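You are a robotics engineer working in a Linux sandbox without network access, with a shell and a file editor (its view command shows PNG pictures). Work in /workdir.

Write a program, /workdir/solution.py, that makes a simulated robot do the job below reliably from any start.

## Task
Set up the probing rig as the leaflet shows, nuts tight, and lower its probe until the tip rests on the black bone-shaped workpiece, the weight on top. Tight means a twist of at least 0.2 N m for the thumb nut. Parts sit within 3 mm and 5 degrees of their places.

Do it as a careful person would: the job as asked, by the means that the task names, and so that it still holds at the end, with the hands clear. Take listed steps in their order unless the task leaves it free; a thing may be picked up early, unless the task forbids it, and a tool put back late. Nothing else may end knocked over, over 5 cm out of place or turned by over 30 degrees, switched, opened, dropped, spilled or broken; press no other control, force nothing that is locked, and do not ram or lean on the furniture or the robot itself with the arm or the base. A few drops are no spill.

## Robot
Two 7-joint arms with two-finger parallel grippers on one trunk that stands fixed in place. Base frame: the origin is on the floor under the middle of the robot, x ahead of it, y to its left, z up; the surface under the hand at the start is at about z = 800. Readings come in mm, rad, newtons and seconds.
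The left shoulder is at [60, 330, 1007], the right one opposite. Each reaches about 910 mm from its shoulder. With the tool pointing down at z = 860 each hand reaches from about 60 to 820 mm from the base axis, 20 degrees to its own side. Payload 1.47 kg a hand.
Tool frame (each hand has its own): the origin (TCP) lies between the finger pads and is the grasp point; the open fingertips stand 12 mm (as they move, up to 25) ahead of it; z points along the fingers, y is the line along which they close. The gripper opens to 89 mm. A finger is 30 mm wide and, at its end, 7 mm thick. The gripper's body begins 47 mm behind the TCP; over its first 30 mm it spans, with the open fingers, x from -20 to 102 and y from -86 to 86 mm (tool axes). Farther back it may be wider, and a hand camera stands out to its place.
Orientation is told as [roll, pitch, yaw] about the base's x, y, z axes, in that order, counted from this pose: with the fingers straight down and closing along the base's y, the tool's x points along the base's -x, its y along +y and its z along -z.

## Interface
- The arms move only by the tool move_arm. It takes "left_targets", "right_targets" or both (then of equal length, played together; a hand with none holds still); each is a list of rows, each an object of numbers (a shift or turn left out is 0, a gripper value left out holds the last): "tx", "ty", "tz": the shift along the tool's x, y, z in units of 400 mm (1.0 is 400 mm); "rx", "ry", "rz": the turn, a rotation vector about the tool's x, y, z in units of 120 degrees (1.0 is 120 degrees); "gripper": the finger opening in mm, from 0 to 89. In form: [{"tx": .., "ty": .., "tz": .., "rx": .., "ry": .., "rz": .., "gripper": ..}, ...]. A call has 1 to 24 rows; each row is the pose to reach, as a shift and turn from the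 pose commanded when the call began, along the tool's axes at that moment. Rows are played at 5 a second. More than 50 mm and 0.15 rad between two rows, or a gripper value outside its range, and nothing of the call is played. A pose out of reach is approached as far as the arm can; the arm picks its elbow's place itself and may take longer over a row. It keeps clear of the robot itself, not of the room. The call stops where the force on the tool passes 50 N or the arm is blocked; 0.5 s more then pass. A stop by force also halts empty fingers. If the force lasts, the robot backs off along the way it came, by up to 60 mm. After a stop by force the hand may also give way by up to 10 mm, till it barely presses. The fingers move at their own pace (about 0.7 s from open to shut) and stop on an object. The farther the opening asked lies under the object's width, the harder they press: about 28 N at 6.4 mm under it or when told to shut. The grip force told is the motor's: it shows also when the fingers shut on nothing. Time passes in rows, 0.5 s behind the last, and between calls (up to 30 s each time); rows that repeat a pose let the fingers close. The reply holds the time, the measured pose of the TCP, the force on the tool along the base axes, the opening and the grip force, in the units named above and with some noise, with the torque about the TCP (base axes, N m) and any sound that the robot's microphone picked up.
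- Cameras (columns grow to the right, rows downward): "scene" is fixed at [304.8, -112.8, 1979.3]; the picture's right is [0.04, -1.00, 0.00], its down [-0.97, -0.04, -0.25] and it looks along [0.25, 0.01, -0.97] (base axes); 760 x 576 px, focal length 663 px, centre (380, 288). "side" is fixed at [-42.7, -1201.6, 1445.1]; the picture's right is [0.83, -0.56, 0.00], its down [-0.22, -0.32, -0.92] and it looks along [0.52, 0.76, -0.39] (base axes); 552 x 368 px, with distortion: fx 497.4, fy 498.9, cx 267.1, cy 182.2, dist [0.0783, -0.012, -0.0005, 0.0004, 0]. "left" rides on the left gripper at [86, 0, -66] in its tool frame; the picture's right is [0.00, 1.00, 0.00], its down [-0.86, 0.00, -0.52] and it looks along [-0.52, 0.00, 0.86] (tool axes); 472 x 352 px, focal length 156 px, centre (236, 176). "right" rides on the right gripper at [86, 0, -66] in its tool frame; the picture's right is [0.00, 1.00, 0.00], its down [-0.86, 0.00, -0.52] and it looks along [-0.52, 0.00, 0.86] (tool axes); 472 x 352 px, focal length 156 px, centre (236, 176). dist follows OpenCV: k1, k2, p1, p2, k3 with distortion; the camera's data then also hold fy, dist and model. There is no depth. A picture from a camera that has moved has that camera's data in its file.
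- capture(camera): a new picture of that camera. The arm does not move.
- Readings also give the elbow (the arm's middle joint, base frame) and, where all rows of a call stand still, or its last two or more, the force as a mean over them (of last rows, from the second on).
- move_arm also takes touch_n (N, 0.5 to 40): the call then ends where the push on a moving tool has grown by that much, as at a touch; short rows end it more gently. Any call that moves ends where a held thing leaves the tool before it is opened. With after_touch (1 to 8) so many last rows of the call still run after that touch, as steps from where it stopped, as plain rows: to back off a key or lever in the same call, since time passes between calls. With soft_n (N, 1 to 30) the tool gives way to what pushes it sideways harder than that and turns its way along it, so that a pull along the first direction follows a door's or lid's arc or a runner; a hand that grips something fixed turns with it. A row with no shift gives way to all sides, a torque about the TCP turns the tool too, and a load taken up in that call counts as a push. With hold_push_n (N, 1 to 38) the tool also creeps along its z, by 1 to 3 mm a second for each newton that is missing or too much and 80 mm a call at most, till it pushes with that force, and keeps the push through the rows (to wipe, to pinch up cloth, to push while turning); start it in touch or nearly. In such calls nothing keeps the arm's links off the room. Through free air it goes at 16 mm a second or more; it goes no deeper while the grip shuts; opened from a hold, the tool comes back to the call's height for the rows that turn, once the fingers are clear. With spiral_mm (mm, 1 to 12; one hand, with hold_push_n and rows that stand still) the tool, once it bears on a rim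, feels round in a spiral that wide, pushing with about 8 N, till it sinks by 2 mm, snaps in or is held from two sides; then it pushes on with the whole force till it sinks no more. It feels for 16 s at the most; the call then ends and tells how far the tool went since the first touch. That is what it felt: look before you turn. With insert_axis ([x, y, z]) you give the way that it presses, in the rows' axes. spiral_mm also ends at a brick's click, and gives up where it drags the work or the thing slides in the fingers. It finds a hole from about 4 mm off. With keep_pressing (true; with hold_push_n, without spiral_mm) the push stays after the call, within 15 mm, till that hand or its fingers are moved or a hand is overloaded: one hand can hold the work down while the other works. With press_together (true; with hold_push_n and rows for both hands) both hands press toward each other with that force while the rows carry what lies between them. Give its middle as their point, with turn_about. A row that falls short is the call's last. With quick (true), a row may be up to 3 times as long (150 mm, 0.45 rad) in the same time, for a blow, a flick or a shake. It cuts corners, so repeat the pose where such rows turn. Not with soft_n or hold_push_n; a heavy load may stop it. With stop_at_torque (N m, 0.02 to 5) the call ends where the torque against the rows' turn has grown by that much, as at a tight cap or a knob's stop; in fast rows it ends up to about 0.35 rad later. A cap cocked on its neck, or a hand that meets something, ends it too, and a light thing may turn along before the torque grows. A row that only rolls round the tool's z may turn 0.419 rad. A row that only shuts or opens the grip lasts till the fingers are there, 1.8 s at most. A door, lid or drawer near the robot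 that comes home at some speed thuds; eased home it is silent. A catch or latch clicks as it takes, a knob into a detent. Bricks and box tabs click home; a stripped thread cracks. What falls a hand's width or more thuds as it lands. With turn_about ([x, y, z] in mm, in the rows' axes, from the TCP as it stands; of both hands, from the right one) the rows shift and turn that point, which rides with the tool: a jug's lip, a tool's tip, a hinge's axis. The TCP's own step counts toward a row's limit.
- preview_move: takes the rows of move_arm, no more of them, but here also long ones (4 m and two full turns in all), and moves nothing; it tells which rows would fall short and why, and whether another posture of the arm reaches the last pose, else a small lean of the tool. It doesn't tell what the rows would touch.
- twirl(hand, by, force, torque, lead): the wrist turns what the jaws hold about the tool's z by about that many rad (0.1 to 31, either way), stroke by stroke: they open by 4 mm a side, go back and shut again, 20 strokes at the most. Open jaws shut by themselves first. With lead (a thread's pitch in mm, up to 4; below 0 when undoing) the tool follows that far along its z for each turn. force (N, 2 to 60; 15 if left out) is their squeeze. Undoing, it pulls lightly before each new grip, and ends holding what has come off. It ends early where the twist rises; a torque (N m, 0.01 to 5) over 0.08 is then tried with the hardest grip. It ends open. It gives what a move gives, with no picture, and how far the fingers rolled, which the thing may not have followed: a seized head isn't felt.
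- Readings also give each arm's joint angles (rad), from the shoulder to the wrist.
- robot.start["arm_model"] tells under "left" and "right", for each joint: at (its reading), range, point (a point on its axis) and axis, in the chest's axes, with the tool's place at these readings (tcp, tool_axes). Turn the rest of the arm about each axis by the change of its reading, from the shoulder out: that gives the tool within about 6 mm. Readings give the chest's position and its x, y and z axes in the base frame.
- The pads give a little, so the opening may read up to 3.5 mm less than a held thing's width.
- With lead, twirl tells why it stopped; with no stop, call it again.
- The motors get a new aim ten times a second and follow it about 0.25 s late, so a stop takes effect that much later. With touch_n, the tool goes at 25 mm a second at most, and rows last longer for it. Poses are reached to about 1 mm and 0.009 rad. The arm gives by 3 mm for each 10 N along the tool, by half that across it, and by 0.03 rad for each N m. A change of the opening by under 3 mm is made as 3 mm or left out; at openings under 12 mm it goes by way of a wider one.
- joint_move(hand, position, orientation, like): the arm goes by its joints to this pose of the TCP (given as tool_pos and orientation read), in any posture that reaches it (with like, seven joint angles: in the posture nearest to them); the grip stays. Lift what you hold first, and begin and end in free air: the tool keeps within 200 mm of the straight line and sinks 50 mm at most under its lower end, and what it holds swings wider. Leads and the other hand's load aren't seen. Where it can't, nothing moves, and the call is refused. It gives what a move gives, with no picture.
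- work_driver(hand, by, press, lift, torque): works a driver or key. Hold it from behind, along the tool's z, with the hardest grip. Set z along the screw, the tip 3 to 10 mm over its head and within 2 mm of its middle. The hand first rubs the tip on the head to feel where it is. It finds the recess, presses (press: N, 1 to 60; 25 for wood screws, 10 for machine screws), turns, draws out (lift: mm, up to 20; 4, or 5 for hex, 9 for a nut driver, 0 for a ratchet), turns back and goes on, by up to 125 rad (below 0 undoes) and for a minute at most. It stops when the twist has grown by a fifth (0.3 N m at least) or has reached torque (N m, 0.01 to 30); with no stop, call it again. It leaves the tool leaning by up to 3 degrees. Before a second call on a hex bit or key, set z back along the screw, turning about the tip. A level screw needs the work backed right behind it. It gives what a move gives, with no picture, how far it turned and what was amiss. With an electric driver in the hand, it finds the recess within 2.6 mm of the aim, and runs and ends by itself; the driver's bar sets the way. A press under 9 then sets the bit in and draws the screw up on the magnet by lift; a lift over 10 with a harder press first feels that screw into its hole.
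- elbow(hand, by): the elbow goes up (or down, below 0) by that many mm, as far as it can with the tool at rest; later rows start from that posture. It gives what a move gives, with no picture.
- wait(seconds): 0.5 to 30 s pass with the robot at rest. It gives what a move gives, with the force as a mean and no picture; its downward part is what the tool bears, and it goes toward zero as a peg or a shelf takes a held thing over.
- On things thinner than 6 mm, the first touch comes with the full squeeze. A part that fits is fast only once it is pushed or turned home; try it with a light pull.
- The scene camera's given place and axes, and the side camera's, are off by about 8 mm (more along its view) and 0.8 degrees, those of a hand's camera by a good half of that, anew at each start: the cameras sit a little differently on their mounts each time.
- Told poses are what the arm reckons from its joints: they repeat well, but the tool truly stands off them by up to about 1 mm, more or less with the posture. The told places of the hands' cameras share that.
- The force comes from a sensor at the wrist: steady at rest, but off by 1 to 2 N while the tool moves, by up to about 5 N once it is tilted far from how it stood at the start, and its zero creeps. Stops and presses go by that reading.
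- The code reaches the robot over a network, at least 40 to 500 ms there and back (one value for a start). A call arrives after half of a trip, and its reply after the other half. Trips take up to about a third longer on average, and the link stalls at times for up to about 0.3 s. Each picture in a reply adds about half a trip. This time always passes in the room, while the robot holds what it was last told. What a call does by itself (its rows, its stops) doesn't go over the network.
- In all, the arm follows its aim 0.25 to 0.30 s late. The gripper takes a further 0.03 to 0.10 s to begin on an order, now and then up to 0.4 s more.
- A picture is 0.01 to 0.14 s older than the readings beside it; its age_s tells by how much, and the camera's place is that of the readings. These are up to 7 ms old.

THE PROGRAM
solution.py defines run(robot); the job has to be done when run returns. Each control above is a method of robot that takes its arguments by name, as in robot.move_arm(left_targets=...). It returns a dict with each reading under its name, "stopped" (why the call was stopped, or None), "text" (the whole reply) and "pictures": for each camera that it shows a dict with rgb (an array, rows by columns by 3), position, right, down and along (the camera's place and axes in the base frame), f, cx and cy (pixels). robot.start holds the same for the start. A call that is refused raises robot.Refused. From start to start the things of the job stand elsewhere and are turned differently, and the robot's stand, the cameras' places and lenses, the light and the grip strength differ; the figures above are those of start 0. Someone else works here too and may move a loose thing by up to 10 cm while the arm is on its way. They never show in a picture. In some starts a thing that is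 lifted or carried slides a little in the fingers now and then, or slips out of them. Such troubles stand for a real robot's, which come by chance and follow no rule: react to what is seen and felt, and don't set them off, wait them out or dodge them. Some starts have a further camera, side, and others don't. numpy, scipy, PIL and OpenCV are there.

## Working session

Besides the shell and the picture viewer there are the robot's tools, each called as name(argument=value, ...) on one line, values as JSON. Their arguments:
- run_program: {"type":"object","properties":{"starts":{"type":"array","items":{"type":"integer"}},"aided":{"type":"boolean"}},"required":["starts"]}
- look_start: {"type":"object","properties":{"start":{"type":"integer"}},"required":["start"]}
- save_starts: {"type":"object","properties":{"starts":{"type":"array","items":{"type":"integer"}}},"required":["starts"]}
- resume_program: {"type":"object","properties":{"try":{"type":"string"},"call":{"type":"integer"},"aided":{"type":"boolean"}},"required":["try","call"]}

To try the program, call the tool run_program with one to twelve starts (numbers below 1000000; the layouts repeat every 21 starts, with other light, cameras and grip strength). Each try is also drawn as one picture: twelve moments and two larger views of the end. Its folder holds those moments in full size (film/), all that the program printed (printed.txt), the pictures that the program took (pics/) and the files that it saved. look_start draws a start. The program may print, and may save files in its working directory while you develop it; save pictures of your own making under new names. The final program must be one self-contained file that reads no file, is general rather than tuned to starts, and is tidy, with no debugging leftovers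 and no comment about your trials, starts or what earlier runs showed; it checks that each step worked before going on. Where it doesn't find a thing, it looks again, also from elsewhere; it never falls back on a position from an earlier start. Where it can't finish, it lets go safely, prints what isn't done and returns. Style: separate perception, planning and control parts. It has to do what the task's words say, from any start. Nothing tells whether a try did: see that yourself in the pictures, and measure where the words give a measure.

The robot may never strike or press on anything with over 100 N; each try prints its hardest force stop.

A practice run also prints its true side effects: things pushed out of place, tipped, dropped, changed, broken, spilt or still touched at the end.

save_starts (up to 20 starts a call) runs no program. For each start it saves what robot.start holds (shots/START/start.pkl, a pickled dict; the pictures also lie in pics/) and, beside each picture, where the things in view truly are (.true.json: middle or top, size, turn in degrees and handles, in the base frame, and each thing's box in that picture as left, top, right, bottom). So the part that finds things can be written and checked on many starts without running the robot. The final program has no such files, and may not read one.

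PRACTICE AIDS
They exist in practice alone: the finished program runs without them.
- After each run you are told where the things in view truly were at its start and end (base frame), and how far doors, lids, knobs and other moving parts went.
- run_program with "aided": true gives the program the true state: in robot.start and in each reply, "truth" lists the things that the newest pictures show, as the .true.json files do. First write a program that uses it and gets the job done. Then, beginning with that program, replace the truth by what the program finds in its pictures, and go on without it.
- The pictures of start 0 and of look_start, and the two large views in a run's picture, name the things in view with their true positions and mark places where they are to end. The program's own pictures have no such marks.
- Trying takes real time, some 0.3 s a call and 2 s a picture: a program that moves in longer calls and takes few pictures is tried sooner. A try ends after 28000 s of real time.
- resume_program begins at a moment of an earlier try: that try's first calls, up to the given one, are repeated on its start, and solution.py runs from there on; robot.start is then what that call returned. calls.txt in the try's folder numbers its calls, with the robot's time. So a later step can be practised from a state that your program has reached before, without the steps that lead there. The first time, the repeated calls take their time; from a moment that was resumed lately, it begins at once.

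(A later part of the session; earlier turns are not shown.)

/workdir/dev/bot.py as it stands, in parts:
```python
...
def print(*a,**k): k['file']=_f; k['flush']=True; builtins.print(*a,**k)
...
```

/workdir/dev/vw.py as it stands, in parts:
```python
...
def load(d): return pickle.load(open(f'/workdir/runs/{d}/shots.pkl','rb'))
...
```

```bash
cd /workdir && grep -n "^class \|^def " src/c_perception.py src/b_shapes.py src/a_geometry.py | cut -c1-170; sed -n '/^class World/,$p' src/c_perception.py
```

```text
src/c_perception.py:8:def told_camera(picture):
src/c_perception.py:12:class View:
src/c_perception.py:112:def outline_in(view, shape, poses, fine):
src/c_perception.py:127:def score(shape, poses, views, wide=False):
src/c_perception.py:154:def plainness(view, shape, before, after):
src/c_perception.py:161:def best_apart(shape, poses, scores, count, spacing, angle=0.5):
src/c_perception.py:173:def climb(shape, poses, views, spread, rounds=6, tries=40):
src/c_perception.py:185:def match_edges(view, shape, frame, width, floor):
src/c_perception.py:221:class Fit:
src/c_perception.py:228:def fit(shape, frame, views, spread, widths=(2.5, 2.0, 1.5, 1.2, 1.0, 0.8, 0.8), play=0.6, axes=np.eye(3),
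src/c_perception.py:260:def leeway(across, up=1e-3, tilted=1e-5, turned=1e-5):
src/c_perception.py:265:def around(frame, pivot, reach, step, angles):
src/c_perception.py:272:def find_in_scene(shape, view, places, angles):
src/c_perception.py:284:def find_print(view, guess, reach, angles):
src/c_perception.py:292:def find_plate(shape, views, guess, reach, turned):
src/c_perception.py:300:def calibrate(sightings, base):
src/c_perception.py:321:def resting_poses(shape, places, rotations):
src/c_perception.py:328:def likely_places(shape, views, places, height):
src/c_perception.py:342:def overlap(first, second):
src/c_perception.py:350:def grounded(shape, poses, ground):
src/c_perception.py:356:def settled(shape, frame, ground):
src/c_perception.py:371:def refit_resting(shape, frame, views, ground, across=1.5):
src/c_perception.py:380:def slide_along(shape, frame, views):
src/c_perception.py:386:def refine(shape, frame, views):
src/c_perception.py:391:def attitudes(shape):
src/c_perception.py:406:def find_candidates(shape, views, ground, places, rotations, count):
src/c_perception.py:420:def judged(shape, poses, views, ground):
src/c_perception.py:429:class World:
src/b_shapes.py:9:class Marks:
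src/b_shapes.py:21:class Grip:
src/b_shapes.py:33:class Turned:
src/b_shapes.py:140:class Flat:
src/b_shapes.py:235:class Step:
src/b_shapes.py:249:def read_leaflet():
src/b_shapes.py:296:def finger_reach(opening):
src/b_shapes.py:301:def both_sides(boxes):
src/b_shapes.py:305:def finger_boxes(opening):
src/b_shapes.py:312:def housing_boxes(opening):
src/b_shapes.py:319:def box_skin(boxes, step):
src/b_shapes.py:329:class Part:
src/b_shapes.py:349:class Terrain:
src/a_geometry.py:20:class Setback(Exception):
src/a_geometry.py:36:def turn(vector):
src/a_geometry.py:42:def turn_vector(rotation):
src/a_geometry.py:46:def about(axis, angle):
src/a_geometry.py:50:def pose(position=(0.0, 0.0, 0.0), rotation=np.eye(3)):
src/a_geometry.py:57:def inverse(frame):
src/a_geometry.py:62:def apply(frame, points):
src/a_geometry.py:70:def shifted(frame, shift):
src/a_geometry.py:74:def raised(frame, height):
src/a_geometry.py:78:def twisted(frame, twist, pivot):
src/a_geometry.py:85:def between(start, end, fraction):
src/a_geometry.py:90:def gap(first, second):
src/a_geometry.py:96:def apart(first, second):
src/a_geometry.py:101:def unit(vector):
src/a_geometry.py:105:def tilt(frame):
src/a_geometry.py:109:def heading(frame):
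src/a_geometry.py:113:def swing(source, target):
src/a_geometry.py:120:def aligned(frame, direction, pivot=(0.0, 0.0, 0.0)):
src/a_geometry.py:126:def tool_rotation(facing, lean=0.0):
src/a_geometry.py:131:def rotation_from_axes(axes):
src/a_geometry.py:135:def rotation_from_reading(angles):
src/a_geometry.py:139:def reading_from_rotation(rotation):
src/a_geometry.py:145:def lattice(*axes):
src/a_geometry.py:149:def spaced(low, high, step):
src/a_geometry.py:153:def circle(radius, centre=(0.0, 0.0), count=32):
src/a_geometry.py:158:def rectangle(x_low, x_high, y_low, y_high):
src/a_geometry.py:162:def at_height(points, height):
src/a_geometry.py:166:def prism(outline, low, high):
src/a_geometry.py:170:def walk(loop, step, least=8):
src/a_geometry.py:183:def blend_outline(strokes, fillet, grow=0.0):
class World:
    """What is known of the bench, the base and the parts.

    Parts are `loose` or `mounted`. A `missed` part was not seen again where it was, but its room stays barred until it
    turns up; `decoys` looked like parts and were none; `unexplored` is room where anything may stand."""

    SURE, LIKELY, PRESENT = 0.52, 0.36, 0.3

    def __init__(self, scene):
        """Starts from the scene camera's picture, which shows the bench and the base roughly."""
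        places = lattice(np.arange(450.0, 850.0, 6.0), np.arange(-250.0, 250.0, 6.0), [TABLE_LEVEL])
        self.bench = self._best(find_in_scene(BENCH, scene, places, np.radians(np.arange(-9.0, 9.1, 1.5))), "bench")
        self.bench[2, 3] = TABLE_LEVEL
        places = apply(self.bench, lattice(np.arange(-280.0, 60.0, 6.0), np.arange(-200.0, 200.0, 6.0), [0.0]))
        self.base = self._best(find_in_scene(BASE, scene, places, np.radians(np.arange(0.0, 180.0, 3.0))), "base")
        self.base[2, 3] = TABLE_LEVEL + BASE_THICKNESS
        self.trays = [self.bench @ pose([*place, 0.0]) for place in TRAY_PLACES]
        self.loose, self.missed, self.decoys = [], [], []
        self.mounted = {stud: pose(stud.place) for stud in STUDS}
        self.unexplored = [apply(self.bench, prism(TABLE_OUTLINE, 0.0, 85.0)),
                           apply(self.base, prism(BASE_OUTLINE, 0.0, STUD_HEIGHT)),
                           apply(self.trays[1], prism(circle(55.0, TUBE_PLACE), 0.0, TRAY_HEIGHT + PROBE.height))]

    @staticmethod
    def _best(poses, name):
        if not poses:
            raise Setback(f"the {name} was not found")
        return poses[0]

    def plates(self):
        return [Part(BOARD, self.bench), Part(PLATE, self.bench), Part(BASE, raised(self.base, -BASE_THICKNESS)),
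                *(Part(TRAY, tray) for tray in self.trays)]

    def holders(self):
        return [Part(shape, tray @ pose([*place, TRAY_HEIGHT])) for tray, holders in zip(self.trays, TRAY_HOLDERS)
                for shape, place in holders]

    def things(self, *without):
        """All that stands on the plates and the table, but for the given loose parts or steps' parts."""
        return (self.holders() + [part for part in self.loose if part not in without]
                + [Part(step.shape, self.base @ local) for step, local in self.mounted.items() if step not in without])

    def ground(self, things=()):
        return Terrain(TABLE_LEVEL, [piece for part in [*self.plates(), *things] for piece in part.pieces()])

    def terrain(self, *without):
        parts = self.plates() + self.things(*without) + self.missed
        return Terrain(TABLE_LEVEL, [piece for part in parts for piece in part.pieces()]
                       + [apply(self.bench, piece) for piece in BENCH_CLUTTER] + self.unexplored)

    @contextlib.contextmanager
    def unsure_of(self, outline, step):
        """Bars a stretch of the table for a while, and the places where a tall part may stand unseen."""
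        self.unexplored = [prism(outline, TABLE_LEVEL, TABLE_LEVEL + 85.0), *Part(step.shape, self.goal(step)).pieces()]
        if self.lacking(PROBE):
            stands = [self.probe_in_tube().pose] + ([self.goal(step)] if step.shape is PROBE else [])
            self.unexplored += [apply(stand, prism(circle(40.0), 0.0, PROBE.height)) for stand in stands]
        try:
            yield
        finally:
            self.unexplored = []

    def table_points(self, side, area):
        """Points over a stretch of the bench's left (0) or right (1) side, given by its ranges of x and y."""
        return apply(self.bench, lattice(*(np.arange(*span, 4.0) for span in area), [0.0]) * [1, 1 - 2 * side, 1])

    def probe_in_tube(self):
        return Part(PROBE, self.trays[1] @ pose([*TUBE_PLACE, TRAY_HEIGHT]))

    def miss(self, part):
        self.loose = [other for other in self.loose if other is not part]
        self.missed.append(part)

    def mask(self, views, without=None, load=None):
        """Prepares views for looking at one thing: the others hide what is behind them, and their edges do not count."""
        high = isinstance(without, Step) and without.place[2] + without.shape.height > 90.0
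        plates = [] if high or without is BASE else self.plates() + [Part(BASE_PRINT, self.base)]
        things = self.things(without)
        for view in views:
            view.hide_behind(things + ([Part(load.shape, view.tool @ load.pose)] if load else []), plates)

    def lacking(self, shape):
        """How many parts of this shape are neither mounted nor known to lie about."""
        return sum(step.shape is shape and step not in self.mounted for step in STEPS) - len(self.at_hand(shape))

    def at_hand(self, shape):
        return [part for part in self.loose if part.shape is shape]

    def doubtful(self):
        """The loose parts that were seen only from afar, and either not clearly or not standing upright."""
        return [part for part in self.loose if not part.examined and (part.support < self.SURE or tilt(part.pose) > 0.05)]

    def in_the_way(self, step):
        """The loose parts that lie where a step's part is to go."""
        footprint = Terrain(0.0, Part(step.shape, self.goal(step)).pieces())
        return [part for part in self.loose if footprint.height(part.skin, 3.0).max() > 0.0]

    def lying_over(self, part):
        """The other loose parts that this one would lift with it."""
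        footprint = Terrain(np.inf, part.pieces())
        return [other for other in self.loose
                if other is not part and np.sum(other.skin[:, 2] > footprint.height(other.skin) - 2.0) > 4]

    def review(self, step, views, spot, reach):
        """Finds anew what lies within reach of a spot, at a time when the given step is due."""
        if apart(self.base[:3, 3], spot) < reach + BASE.size and not self.follow_base(views):
            self.search_base(views)
        self.follow_swaying(views)
        for side, tray in enumerate(self.trays):
            if apart(tray[:3, 3], spot) < reach + TRAY.size:
                self.follow_tray(side, views)
        for part in [part for part in self.loose if apart(part.centre, spot) < reach]:
            if not self.follow_part(part, views):
                self.miss(part)
        on_place = None
        if step not in self.mounted and self.lacking(step.shape) and apart(self.goal(step)[:3, 3], spot) < reach:
            on_place = self.find_on_place(step, views)
        points = spot + lattice(*[spaced(-reach, reach, 4.0)] * 2, [0.0])
        for shape in PART_SHAPES:
            rival = on_place.support + 0.1 if on_place and shape is step.shape else 0.0
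            self.search(shape, views, points[apart(points, spot) <= reach], max(self.LIKELY, rival))
        if on_place and on_place.support > self.PRESENT and self.lacking(step.shape):
            self.loose.append(Part(step.shape, on_place.pose, examined=True))
        for part in self.loose:
            part.examined |= apart(part.centre, spot) < 40.0
            if step not in self.mounted and part.shape is step.shape and self.in_place(step, part.pose):
                self.loose = [other for other in self.loose if other is not part]
                self.mounted[step] = inverse(self.base) @ part.pose
        self.clear_missed(step, views)

    def clear_missed(self, step, views):
        """Frees the room of missed parts that have turned up, are plainly gone or would bar the step that is due."""
        present = self.loose + [Part(step.shape, self.goal(step))]
        self.missed = [part for part in self.missed if self.lacking(part.shape) and not self.gone([part], views)
                       and not any(overlap(part, other) for other in present)]

    def search(self, shape, views, points, least=LIKELY, on_top=False):
        """Looks for the lacking parts of one shape over these points of the table, and notes those found.

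        They are taken to rest on the table or a plate or, with `on_top`, also on other things."""
        if not self.lacking(shape):
            return
        ground = self.ground(self.things() if on_top else ())
        places = np.c_[points[:, :2], ground.height(points, 4.5)]
        earlier = [part.pose for part in self.missed if part.shape is shape and apart(points, part.centre).min() < 10.0]
        candidates = []

        def add(parts, prior):
            for part in parts:
                part.support += prior - 0.12 * sum(overlap(part, decoy) for decoy in self.decoys if decoy.shape is shape)
                candidates.append(part)

        self.mask(views)
        add(judged(shape, earlier, views, ground), 0.04)
        for rank, rotations in enumerate(attitudes(shape)):
            if self.lacking(shape):
                self.mask(views)
                add(find_candidates(shape, views, ground, places, rotations, self.lacking(shape)), -0.015 * rank ** 1.5)
                self._accept(candidates, max(least, self.SURE))
        self._accept(candidates, least)

    def _accept(self, candidates, least):
        for part in sorted(candidates, key=lambda candidate: -candidate.support):
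            place = apply(inverse(self.bench), part.centre)[:2]
            on_table = np.all((place > TABLE_OUTLINE.min(0) + 15.0) & (place < TABLE_OUTLINE.max(0) - 15.0))
            if (part.support >= least and self.lacking(part.shape) and on_table
                    and not any(overlap(part, other) for other in self.loose + self.things()[len(self.holders()):])):
                self.loose.append(part)

    def follow_base(self, views, load=None):
        """Refits the base, which shifts at a touch; tells whether the views bear it out as far as they show it."""
        found = self._fit_base(self.base, views, load)
        if found.seen < 350.0:
            return True
        if found.support > 0.4:
            self.base = found.pose
        return found.support > 0.4

    def search_base(self, views, load=None):
        """Looks for the base round the place where it stood; tells whether it was found."""
        for view in views:
            view.hide_behind([Part(load.shape, view.tool @ load.pose)] if load else [])
        poses = around(raised(self.base, -BASE_THICKNESS), BASE.anchor, 126.0, 6.0, np.arange(-1.6, 1.6, 0.05))
        poses = poses[best_apart(BASE, poses, score(BASE, poses, views, wide=True), 6, 12.0, 0.1)]
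        poses = raised(climb(BASE, poses, views, np.array([3.0, 3.0, 0.0, 0.0, 0.0, 0.025]))[0], BASE_THICKNESS)
        fits = [self._fit_base(frame @ pose(np.zeros(3), about("z", angle)), views, load)
                for frame in poses for angle in (0.0, np.pi)]
        best = max(fits, key=lambda found: found.support)
        if best.support > 0.4:
            self.base = best.pose
        return best.support > 0.4

    def _fit_base(self, frame, views, load):
        known, self.base = self.base, frame
        self.mask(views, BASE, load)
        self.base = known
        return fit(BASE_PRINT, frame, views, leeway(2.0, turned=0.015), play=0.4,
                   extras=[Part(BASE, pose(-BASE_THICKNESS * UP))])

    def follow_tray(self, side, views):
        """Looks for a tray that the views should show and do not; what lies on it goes along with it."""
        for view in views:
            view.hide_behind([])
        before = self.trays[side]
        staying = fit(TRAY, before, views, leeway(2.0, turned=0.01))
        if staying.seen < 400.0 or staying.support > 0.45:
            return
        found = find_plate(TRAY, views, before, 104.0, 0.5)
        if found.seen > 400.0 and found.support > staying.support + 0.2:
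            self.trays[side] = found.pose
            for part in self.loose:
                if np.all(np.abs(apply(inverse(before), part.centre)[:2]) < TRAY_OUTLINE.max(0)):
                    part.pose = found.pose @ inverse(before) @ part.pose
                    part.support, part.examined = self.LIKELY, False

    def follow_part(self, part, views):
        """Refits a loose part; tells whether the views show it where it was or close by."""
        self.mask(views, part)
        shape, ground = part.shape, self.ground()
        found = refit_resting(shape, part.pose, views, ground)
        rivals = around(found.pose, shape.anchor, 15.0, 1.5, np.array([0.0, -4.0, 4.0, -8.0, 8.0]) / shape.size)
        merits = score(shape, rivals, views)
        if merits.max() > 1.3 * score(shape, found.pose[None], views)[0] + 0.03:
            found = refit_resting(shape, rivals[merits.argmax()], views, ground)
        if found.support < 0.45 and len(views) > 1:
            spread = np.array([3.0] * 3 + [min(0.15, 4.0 / shape.size)] * 3)
            rivals, merits = climb(shape, np.tile(found.pose, (6, 1, 1)), views, spread, rounds=8)
            rival = refit_resting(shape, refine(shape, rivals[merits.argmax()], views).pose, views, ground)
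            if rival.support > found.support + 0.1 and grounded(shape, rival.pose, ground):
                found = rival
        if found.support < (0.22 if apart(apply(found.pose, shape.anchor), part.centre) < 6.0 else self.SURE):
            return False
        part.pose = found.pose
        return True

    def gone(self, parts, views):
        """Those of the parts that the views should show and do not."""
        self.mask(views)
        fits = {part: fit(part.shape, part.pose, views, leeway(2.0, 2.0, 0.02, 0.02)) for part in parts
                if min(np.linalg.norm(part.centre - view.eye) for view in views) < 220.0}
        return [part for part, found in fits.items() if found.seen > 80.0 and found.support < 0.12]

    def fit_mounted(self, step, frame, views, spread, load=None):
        self.mask(views, step, load)
        return fit(step.shape, frame, views, spread, floor=apply(self.base, step.place)[2] + step.sunk - 1.0)

    def find_on_place(self, step, views):
        """Fits a step's part anywhere on its way down into its place and, if it sways, at any lean."""
        self.mask(views, step)
        goal, heights = self.goal(step), np.arange(0.0, step.stroke + 3.0, 1.0)
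        poses, priors = raised(goal, heights), np.where(heights < step.thread + 1.5, 1.1, 1.0)
        if step.sways:
            leans = np.sinh(np.arange(-22, 23) * 0.09) * 0.09
            moves = lattice([0.0], [0.0], [0.0, -6.0, -13.0], leans, leans, [0.0])
            moves = moves[(moves[:, 2] == 0.0) | (np.hypot(moves[:, 3], moves[:, 4]) > 0.12)]
            poses = np.vstack([poses, twisted(goal, moves, apply(self.base, GUIDE_CENTRE))])
            priors = np.r_[priors, 1.1 - 0.4 * np.hypot(moves[:, 3], moves[:, 4])]
        spread = leeway(1.5, 1.0, 0.02) if step.sways else leeway(0.8, 1.0, 0.5 / step.shape.size, 0.25 / step.shape.size)
        return self.fit_mounted(step, poses[np.argmax(score(step.shape, poses, views) * priors)], views, spread)

    def in_place(self, step, frame):
        """Whether a step's part sits where it belongs in this pose, anywhere on its thread or at any lean in its guide."""
        goal, shape = self.goal(step), step.shape
        if step.sways:
            real, planned = (apply(one, shape.anchor) - apply(self.base, GUIDE_CENTRE) for one in (frame, goal))
            lean = np.arccos(unit(real)[2])
            return lean < 0.4 and -3.0 - 13.0 * (lean > 0.12) < np.linalg.norm(real) - np.linalg.norm(planned) < 3.0
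        goal = raised(goal, np.clip(frame[2, 3] - goal[2, 3], 0.0, step.thread))
        askew = tilt(frame) if shape.round else gap(frame, goal)[1]
        return np.linalg.norm(apply(frame, shape.anchor) - apply(goal, shape.anchor)) < 2.7 and askew < 0.08

    def upright(self, step):
        """The pose of a swaying part when it stands plumb in the middle of the bridge's hole."""
        guide = next(other for other in STEPS if other.shape is BUSH)
        return raised(self.goal(guide), step.place[2] - guide.place[2])

    def follow_swaying(self, views):
        """Refits the mounted parts that sway, as far as the views show them."""
        for step in [step for step in self.mounted if step.sways]:
            found = self.find_on_place(step, views)
            if found.support > self.PRESENT and found.seen > 200.0 and self.in_place(step, found.pose):
                self.mounted[step] = inverse(self.base) @ found.pose

    def follow_mates(self, step, views, load):
        """Refits the parts that a step's part goes onto."""
        for mate in step.mates:
            if mate not in STUDS:
                spread = leeway(0.7, 0.3, 0.01) if mate.sways else leeway(0.5, 0.3, 0.003, 0.005)
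                found = self.fit_mounted(mate, self.base @ self.mounted[mate], views, spread, load)
                self.mounted[mate] = inverse(self.base) @ found.pose

    def goal(self, step):
        """Where a step's part is to go, given how its mates really stand."""
        frame = pose(step.place)
        if step.mates:
            tops = [mate.shape.height * UP for mate in step.mates]
            planned = np.array([mate.place + top for mate, top in zip(step.mates, tops)])
            real = np.array([apply(self.mounted[mate], top) for mate, top in zip(step.mates, tops)])
            turned = np.arctan2(*(real[-1] - real[0] + [1e-3, 0.0, 0.0])[1::-1])
            frame = pose(step.place + np.mean(real - planned, 0) * [1.0, 1.0, 0.0], about("z", turned))
        return self.base @ frame

    def follow_load(self, load, views, lifted_along):
        """The pose in which a held part now sits in the tool's frame.

        The grasp tells its place better than a picture does, so that place stands unless the views plainly show that
        the part has swung or slid between the pads: against the way it was lifted, downwards, or in between."""
        for view in views:
            view.hide_behind([], self.plates() + self.things() + [Part(BASE_PRINT, self.base)])
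        pads = np.array([0.0, 0.0, finger_reach(views[-1].opening) - 8.0])
        moves = lattice(np.arange(-3.0, 3.1, 1.0), [0.0], np.arange(-3.0, 18.1, 0.75), [0.0], np.arange(-6, 7) * 0.04, [0.0])
        prior = np.exp(-np.abs(moves) @ [0.06, 0.0, 0.005, 0.0, 1.2, 0.0])
        unmoved = np.all(np.abs(moves) <= [1.1, 0.0, 1.6, 0.0, 0.01, 0.0], axis=1)
        slopes = [np.arctan2(-up[0], -up[2]) for up in (lifted_along, views[-1].tool[2, :3])]
        views = [view.from_tool() for view in views]
        options, staying = [], 0.0
        for axes in about("y", spaced(min(slopes), max(slopes), 0.6)):
            poses = twisted(load.pose, moves @ np.kron(np.eye(2), axes).T, pads)
            merits = score(load.shape, poses, views) * prior
            options.append((merits.max(), poses[merits.argmax()], axes))
            staying = max(staying, merits[unmoved].max())
        merit, frame, axes = max(options, key=lambda option: option[0])
        if merit < 1.2 * staying + 0.02 or plainness(views[-1], load.shape, load.pose, frame) < 3.0:
            return load.pose
        spread = np.array([0.4, 0.2, 1.5, 0.003, 0.01, 0.003])
        return fit(load.shape, frame, views, spread, (1.5, 1.2, 1.0, 0.8, 0.8), 0.0, axes).pose
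```

View /workdir/runs/029_start104/film.png

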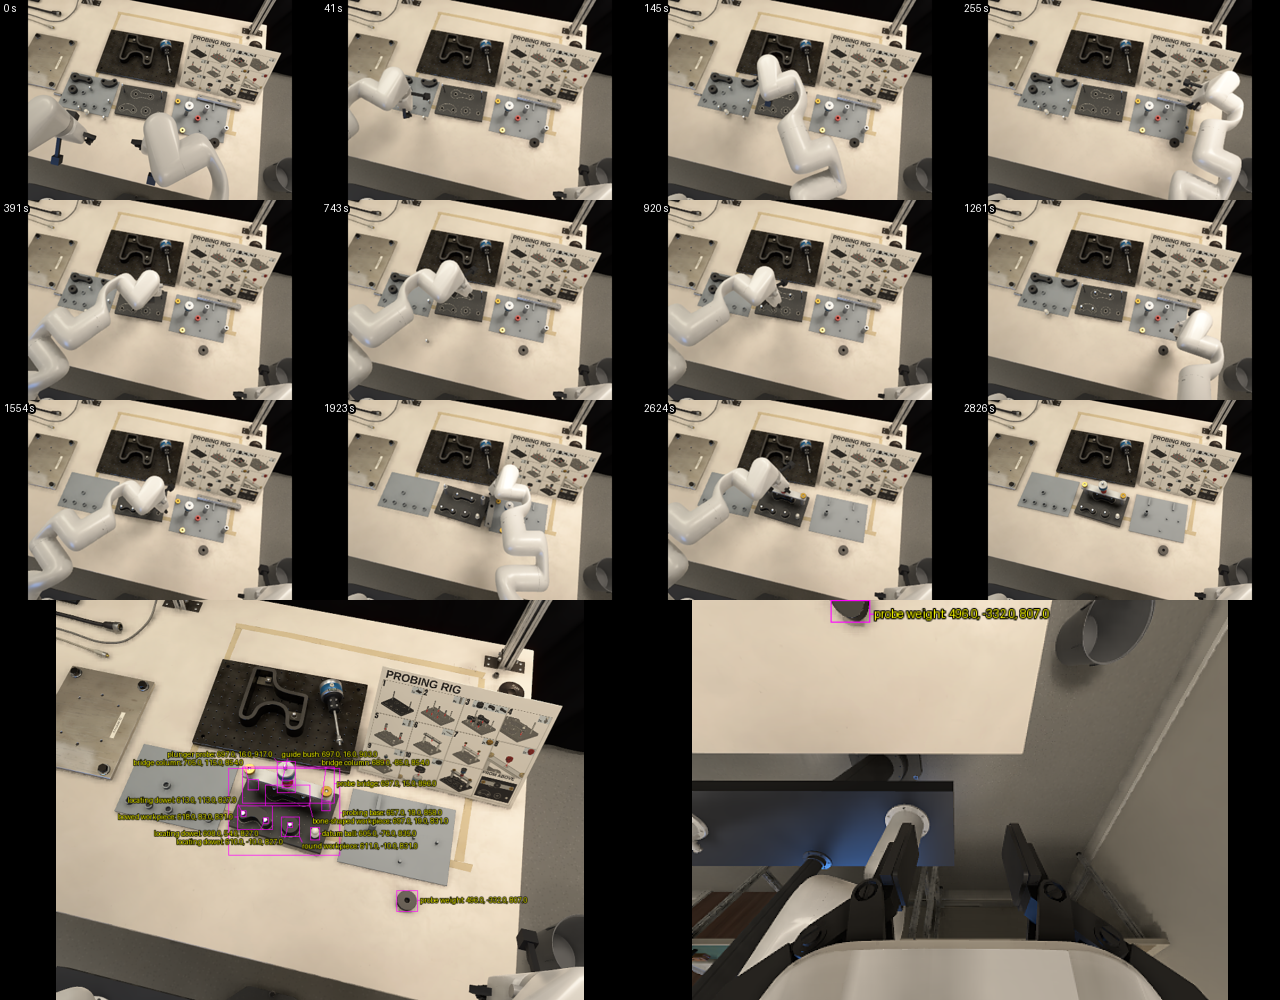

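View /workdir/runs/029_start106/film.png

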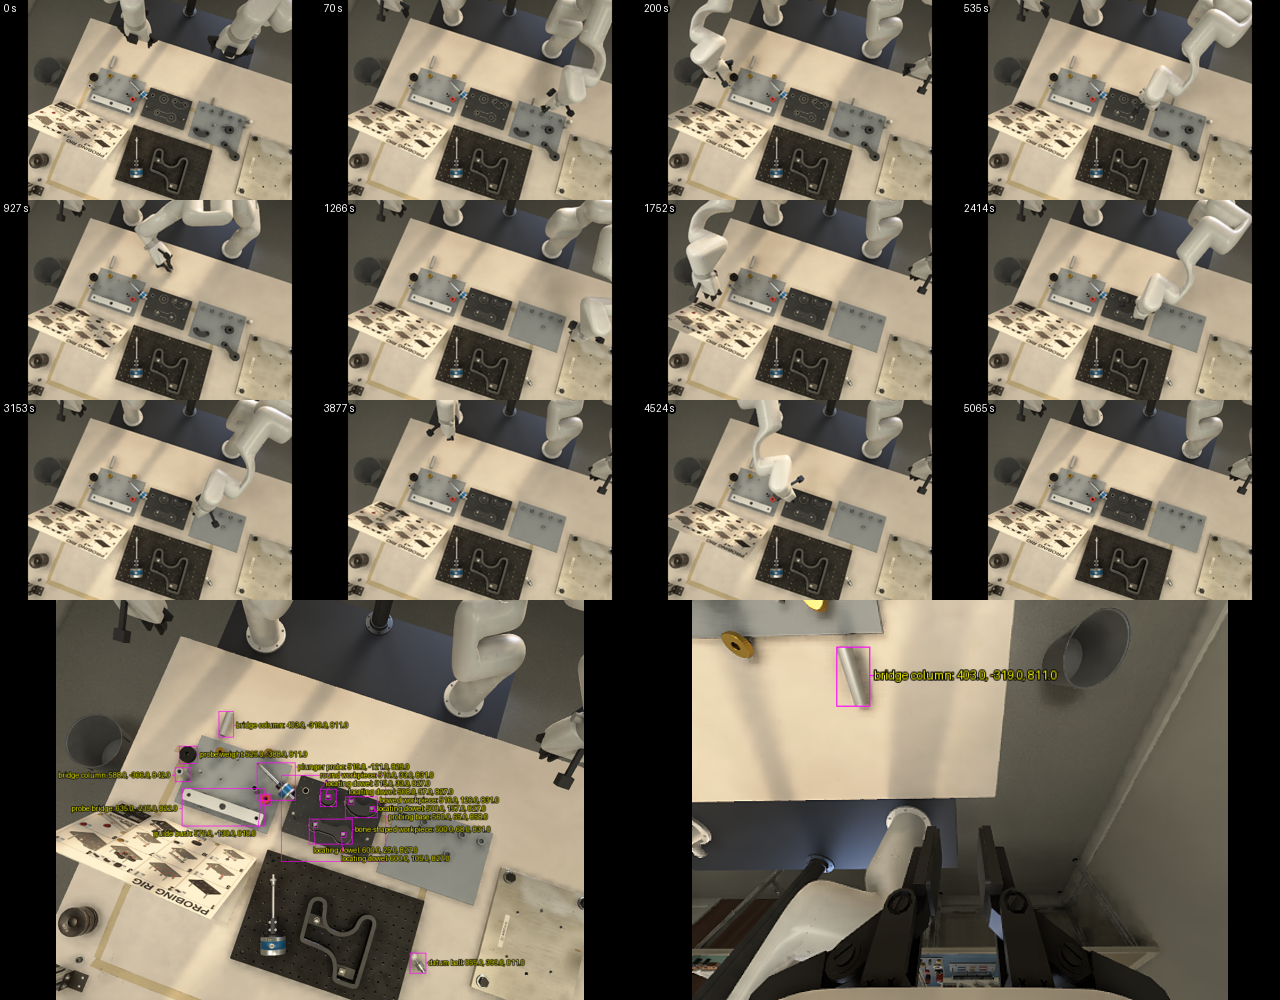

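```bash
cd /workdir && ls runs/029_start104 runs/029_start104/film; ls runs/029_start104/pics | wc -l; sed -n '1,5p;200,260p' runs/029_start104/calls.txt | cut -c1-200; df -h /workdir | tail -1; du -sh runs
```

```text
runs/029_start104:
calls.txt
film
film.png
pics
printed.txt
solution.py

runs/029_start104/film:
00_0s.png
01_41s.png
02_145s.png
03_255s.png
04_391s.png
05_743s.png
06_920s.png
07_1261s.png
08_1554s.png
09_1923s.png
10_2624s.png
11_2826s.png
756
1 3.0 s joint_move
2 6.0 s joint_move
3 6.2 s capture
4 9.9 s joint_move
5 11.1 s wait
200 358.6 s joint_move
201 359.8 s joint_move
202 361.0 s wait
203 361.1 s capture
204 363.0 s move_arm
205 364.2 s wait
206 364.3 s capture
207 365.7 s move_arm
208 369.3 s move_arm
209 370.6 s move_arm
210 372.7 s move_arm
211 373.9 s wait
212 374.1 s capture
213 376.3 s move_arm
214 377.5 s wait
215 377.7 s capture
216 379.2 s move_arm
217 381.1 s joint_move
218 382.3 s wait
219 382.5 s capture
220 383.8 s joint_move
221 384.9 s wait
222 385.1 s capture
223 387.3 s joint_move
224 388.4 s wait
225 388.6 s capture
226 390.9 s joint_move
227 392.1 s wait
228 392.3 s capture
229 393.6 s joint_move
230 394.8 s wait
231 395.0 s capture
232 403.7 s joint_move
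233 404.9 s wait
234 405.0 s capture
235 407.0 s joint_move
236 408.2 s wait
237 408.4 s capture
238 410.4 s joint_move
239 411.5 s wait
240 411.7 s capture
241 416.1 s move_arm
242 417.3 s joint_move
243 419.1 s joint_move
244 420.1 s joint_move
245 421.3 s wait
246 421.5 s capture
247 424.0 s move_arm
248 425.2 s wait
249 425.3 s capture
250 426.5 s move_arm
251 429.8 s move_arm
252 431.1 s move_arm
253 432.6 s move_arm
254 433.7 s joint_move
255 435.4 s joint_move
256 436.7 s joint_move
257 438.0 s wait
258 438.2 s capture
259 440.2 s move_arm
260 441.4 s move_arm
/dev/vda        252G   12G   71G  14% /
9.5G	runs
```

```bash
cd /workdir && ls runs/029_start104/pics | grep png | tail -75 | tr '\n' ' '; python3 - <<'X'
import json,glob,numpy as np
for f in sorted(glob.glob('/workdir/runs/029_start104/pics/*.json'))[-68:]:
    d=json.load(open(f)); p=np.array(d['position']); a=np.array(d['along']); dn=np.array(d['down'])
    r=a*0.98+dn*-0.2; t=(815-p[2])/r[2]
    print(f[-14:-5],p.round(0),(p+t*r).round(0)[:2],end=' | ')
X
sed -n 1,127p src/c_perception.py
```

```text
690_left.png 693_left.png 696_left.png 699_left.png 704_left.png 707_left.png 717_left.png 720_left.png 723_left.png 726_left.png 729_left.png 732_left.png 735_left.png 738_left.png 742_left.png 745_left.png 755_left.png 758_left.png 761_left.png 764_left.png 767_left.png 770_left.png 773_left.png 777_left.png 782_left.png 786_left.png 790_left.png 795_left.png 799_left.png 803_left.png 807_left.png 811_left.png 815_left.png 819_left.png 823_left.png 827_left.png 831_left.png 836_left.png 840_left.png 844_left.png 848_left.png 851_left.png 855_right.png 859_right.png 864_right.png 868_right.png 872_right.png 876_right.png 881_right.png 885_right.png 889_right.png 893_right.png 897_right.png 901_right.png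 905_right.png 909_right.png 913_right.png 917_right.png 921_right.png 926_right.png 930_left.png 933_left.png 936_left.png 940_left.png 943_left.png 953_left.png 956_left.png 962_left.png 965_left.png 972_left.png 975_left.png 983_left.png 986_left.png 992_left.png 995_left.png /720_left [ 775.  552. 1051.] [786. 546.] | /723_left [ 814.  556. 1050.] [783. 547.] | /726_left [ 778.  537. 1051.] [785. 549.] | /729_left [ 789.  553. 1022.] [784. 548.] | /732_left [880. 498. 984.] [936. 510.] | /735_left [871. 497. 979.] [936. 511.] | /738_left [879. 499. 982.] [935. 510.] | /742_left [ 892.  494. 1014.] [1062.  517.] | /745_left [890. 495. 979.] [1033.  511.] | /755_left [ 856.  496. 1036.] [945. 506.] | /758_left [ 882.  496. 1044.] [943. 506.] | /761_left [ 877.  495. 1043.] [944. 507.] | /764_left [ 882.  494. 1044.] [943. 506.] | /767_left [ 859.  485. 1036.] [944. 508.] | /770_left [841. 541. 960.] [828. 544.] | /773_left [833. 545. 960.] [828. 544.] | /777_left [818. 534. 960.] [829. 546.] | /782_left [ 570.  157. 1014.] [554. 204.] | /786_left [ 689.  243. 1015.] [654. 208.] | /790_left [ 768.  158. 1014.] [748. 203.] | /795_left [ 775.  390. 1014.] [750. 348.] | /799_left [ 682.  304. 1014.] [654. 344.] | /803_left [ 580.  391. 1014.] [554. 348.] | /807_left [ 593.  453. 1014.] [555. 485.] | /811_left [ 670.  535. 1014.] [653. 489.] | /815_left [ 785.  450. 1013.] [750. 484.] | /819_left [ 714.  627. 1013.] [704. 578.] | /823_left [ 579.  572. 1013.] [535. 595.] | /827_left [ 396.  568. 1013.] [393. 519.] | /831_left [ 424.  315. 1013.] [394. 354.] | /836_left [ 435.  226. 1014.] [395. 199.] | /840_left [ 386.   -5. 1014.] [392.  44.] | /844_left [ 579.   69. 1014.] [535.  47.] | /848_left [ 680.   -5. 1013.] [672.  43.] | /851_left [ 810.   78. 1020.] [805.  77.]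 | 855_right [ 591. -207. 1013.] [ 554. -176.] | 859_right [ 673. -108. 1081.] [ 652. -172.] | 864_right [ 783. -211. 1013.] [ 747. -176.] | 868_right [ 773. -270. 1013.] [ 747. -312.] | 872_right [ 680. -357. 1014.] [ 652. -316.] | 876_right [ 578. -269. 1013.] [ 553. -312.] | 881_right [ 568. -503. 1013.] [ 552. -457.] | 885_right [ 688. -417. 1013.] [ 652. -452.] | 889_right [ 766. -502. 1013.] [ 747. -457.] | 893_right [ 742. -512. 1013.] [ 703. -542.] | 897_right [ 537. -616. 1013.] [ 531. -566.] | 901_right [ 435. -456. 1013.] [ 394. -482.] | 905_right [ 420. -367. 1014.] [ 393. -326.] | 909_right [ 397. -112. 1013.] [ 391. -161.] | 913_right [ 442.  -26. 1014.] [394. -14.] | 917_right [ 531.   38. 1013.] [532. -11.] | 921_right [ 716.  -40. 1014.] [674. -15.] | 926_right [ 806.  -38. 1020.] [802. -43.] | /930_left [625. 467. 941.] [619. 477.] | /933_left [650. 487. 937.] [621. 479.] | /936_left [618. 495. 970.] [617. 480.] | /940_left [618. 462. 989.] [620. 564.] | /943_left [618. 462. 955.] [620. 543.] | /953_left [ 534. -100.  901.] [639.   3.] | /956_left [ 534. -100.  876.] [608. -27.] | /962_left [ 534. -100.  878.] [610. -24.] | /965_left [ 534. -100.  913.] [653.  18.] | /972_left [744. 402. 961.] [692. 402.] | /975_left [744. 402. 926.] [704. 402.] | /983_left [671. -82. 987.] [641. -30.] | /986_left [671. -83. 962.] [645. -38.] | /992_left [671. -83. 939.] [649. -45.] | /995_left [671. -83. 973.] [643. -34.] | # ======================================================================================================================
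# Perception
# ======================================================================================================================

DIRECTIONS = 8


def told_camera(picture):
    return pose(picture["position"], rotation_from_axes([picture["right"], picture["down"], picture["along"]]))


class View:
    """A picture with its camera, its edge and colour maps, and the place of the hand that took it."""

    def __init__(self, picture, told, correction=np.eye(4), tool=None, opening=None):
        self.told = told
        self.focal, self.centre = float(picture["f"]), np.array([picture["cx"] - 0.5, picture["cy"] - 0.5])
        self.tool, self.opening = tool, opening
        self.image = cv2.GaussianBlur(np.float32(picture["rgb"]), (0, 0), 0.7)
        self.rows, self.columns = self.image.shape[:2]
        self.correct(correction)
        self._find_tones()
        self._find_edges(np.float32(picture["rgb"]))

    def correct(self, correction):
        """Takes the camera's true seat on its mount into account."""
        self.camera = self.told @ correction
        self.eye = self.camera[:3, 3]
        self.to_camera = inverse(self.camera)
        self.depth = self.hand_depth = np.full((self.rows, self.columns), np.inf, np.float32)
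        if self.tool is not None:
            boxes = finger_boxes(self.opening) + housing_boxes(self.opening)[:3]
            for box in boxes:
                self._paint(self.depth, apply(self.tool, lattice(*box)), 0.0)
            self.depth = self.hand_depth = cv2.erode(self.depth, np.ones((3, 3)))

    def from_tool(self):
        """The same view, told in the frame of the tool that took it."""
        view = copy.copy(self)
        view.camera = inverse(self.tool) @ self.camera
        view.eye, view.to_camera, view.tool = view.camera[:3, 3], inverse(view.camera), np.eye(4)
        return view

    def project(self, points):
        local = apply(self.to_camera, points)
        return local[..., :2] * self.focal / np.maximum(local[..., 2:], 5.0) + self.centre, local[..., 2]

    def hide_behind(self, parts, plates=()):
        """Notes at what depth known parts cover the picture, and blanks out the edges of known plates."""
        self.depth = np.full_like(self.hand_depth, np.inf)
        pieces = [piece for part in parts for piece in part.pieces()]
        pixels, depths = self.project(np.reshape([piece.mean(0) for piece in pieces], (-1, 3)))
        for index in np.argsort(-depths):
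            if depths[index] > 20.0 and np.abs(pixels[index] - self.centre).max() < self.columns:
                self._paint(self.depth, pieces[index], depths[index])
        self.depth = np.minimum(cv2.erode(self.depth, np.ones((3, 3))), self.hand_depth)
        blank = np.zeros(self.depth.shape, np.uint8)
        for plate in plates:
            pixels, depths, _, lengths, _ = outline_in(self, plate.shape, plate.pose[None], True)
            blank.ravel()[self.cells(pixels[0], depths[0])[0][lengths[0] > 0.0]] = 1 + plate.shape.printed
        self.depth[(cv2.dilate(blank, np.ones((3, 3))) > 0) | (cv2.dilate(blank, np.ones((5, 5))) > 1)] = 0.0

    def cells(self, pixels, depths, slack=6.0):
        """Flat pixel indices of projected points, and whether the points are in plain view."""
        column, row = np.rint(pixels[..., 0]).astype(np.int32), np.rint(pixels[..., 1]).astype(np.int32)
        inside = (column > 1) & (column < self.columns - 2) & (row > 1) & (row < self.rows - 2) & (depths > 20.0)
        index = (row * self.columns + column) * inside
        return index, inside & (self.depth.ravel()[index] > depths + slack)

    def _paint(self, canvas, points, value):
        pixels = np.clip(self.project(points)[0], -3000, 3000)
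        cv2.fillConvexPoly(canvas, cv2.convexHull(np.int32(np.rint(pixels))), float(value))

    def _find_tones(self):
        colours = self.image[self.hand_depth > 0][::7]
        light = colours.sum(1)
        table = np.median(colours[(light >= np.percentile(light, 65)) & (light <= np.percentile(light, 92))], 0)
        table = np.maximum(table, table[0] * np.array([1.0, 0.8, 0.65]))
        red, green, blue = np.moveaxis((self.image + 6.0) / (table + 6.0), -1, 0)
        is_red = (red > 1.55 * green) & (red > 1.4 * blue) & (red > 0.22)
        is_brass = (blue < 0.62 * green) & (green > 0.62 * red) & (red > 0.2)
        is_blue = (blue > 1.75 * red) & (blue > 0.25)
        plain = ~(is_red | is_brass | is_blue)
        self.tones = np.stack([plain & (green > 0.14), plain & (green < 0.52), is_red, is_brass, is_blue]).reshape(5, -1)

    def _find_edges(self, raw):
        smooth = cv2.GaussianBlur(raw, (0, 0), 1.0)
        crisp = smooth - 0.6 * cv2.GaussianBlur(raw, (0, 0), 3.0)
        dx, dy = (cv2.Sobel(crisp, cv2.CV_32F, *order, scale=1 / 8) for order in ((1, 0), (0, 1)))
        xx, yy, xy = (dx * dx).mean(2), (dy * dy).mean(2), (dx * dy).mean(2)
        steepness = np.sqrt(np.hypot(xx - yy, 2 * xy))
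        angle = 0.5 * np.arctan2(2 * xy, xx - yy)
        self.noise = max(0.3, float(np.percentile(steepness[self.hand_depth > 0], 45)))
        column, row = np.meshgrid(np.arange(self.columns, dtype=np.float32), np.arange(self.rows, dtype=np.float32))
        crest = np.ones(steepness.shape, bool)
        for side in (-1.0, 1.0):
            crest &= steepness >= cv2.remap(steepness, column + side * np.cos(angle), row + side * np.sin(angle),
                                            cv2.INTER_LINEAR)
        floor = 2.6 * self.noise + 0.2 * cv2.dilate(steepness, np.ones((7, 7)))
        strength = crest * steepness ** 3 / (steepness ** 3 + floor ** 3)
        narrow, wide = [], []
        for k in range(DIRECTIONS):
            aligned = np.float32(strength * np.maximum(np.cos(2 * (angle - k * np.pi / DIRECTIONS)), 0.0) ** 2)
            narrow.append(cv2.GaussianBlur(cv2.dilate(aligned, np.ones((3, 3))) * 0.7 + aligned * 0.3, (0, 0), 0.5))
            spread = cv2.GaussianBlur(cv2.dilate(aligned, np.ones((3, 3))), (0, 0), 1.3)
            wide.append(np.clip(1.3 * (spread - 0.6 * cv2.blur(spread, (17, 17))), 0.0, 1.0))
        self.distances = [cv2.distanceTransform(np.uint8(~cue).reshape(crest.shape), cv2.DIST_L1, 3, dstType=cv2.CV_8U).ravel()
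                          for cue in (strength > 0.35, *self.tones[1:])]
        self.edges = {False: np.uint8(np.array(narrow) * 255).ravel(), True: np.uint8(np.array(wide) * 255).ravel()}


def outline_in(view, shape, poses, fine):
    """A shape's marks in a view: pixels, depths, unit normals and lengths in pixels, with the marks themselves."""
    relative = np.float32(view.to_camera @ poses)
    eyes = -np.einsum("nji,nj->ni", relative[:, :3, :3], relative[:, :3, 3])
    marks = shape.marks(eyes, fine)
    spin = np.swapaxes(relative[:, :3, :3], 1, 2)
    points, tangents = marks.points @ spin + relative[:, None, :3, 3], marks.tangents @ spin
    depths = np.maximum(points[..., 2], 5.0)
    rays = points[..., :2] / depths[..., None]
    run = tangents[..., :2] - rays * tangents[..., 2:]
    stretch = np.sqrt(run[..., 0] ** 2 + run[..., 1] ** 2) + 1e-6
    normals = np.stack([-run[..., 1], run[..., 0]], -1) / stretch[..., None]
    return rays * view.focal + np.float32(view.centre), depths, normals, marks.lengths * stretch * view.focal / depths, marks


def score(shape, poses, views, wide=False):
```

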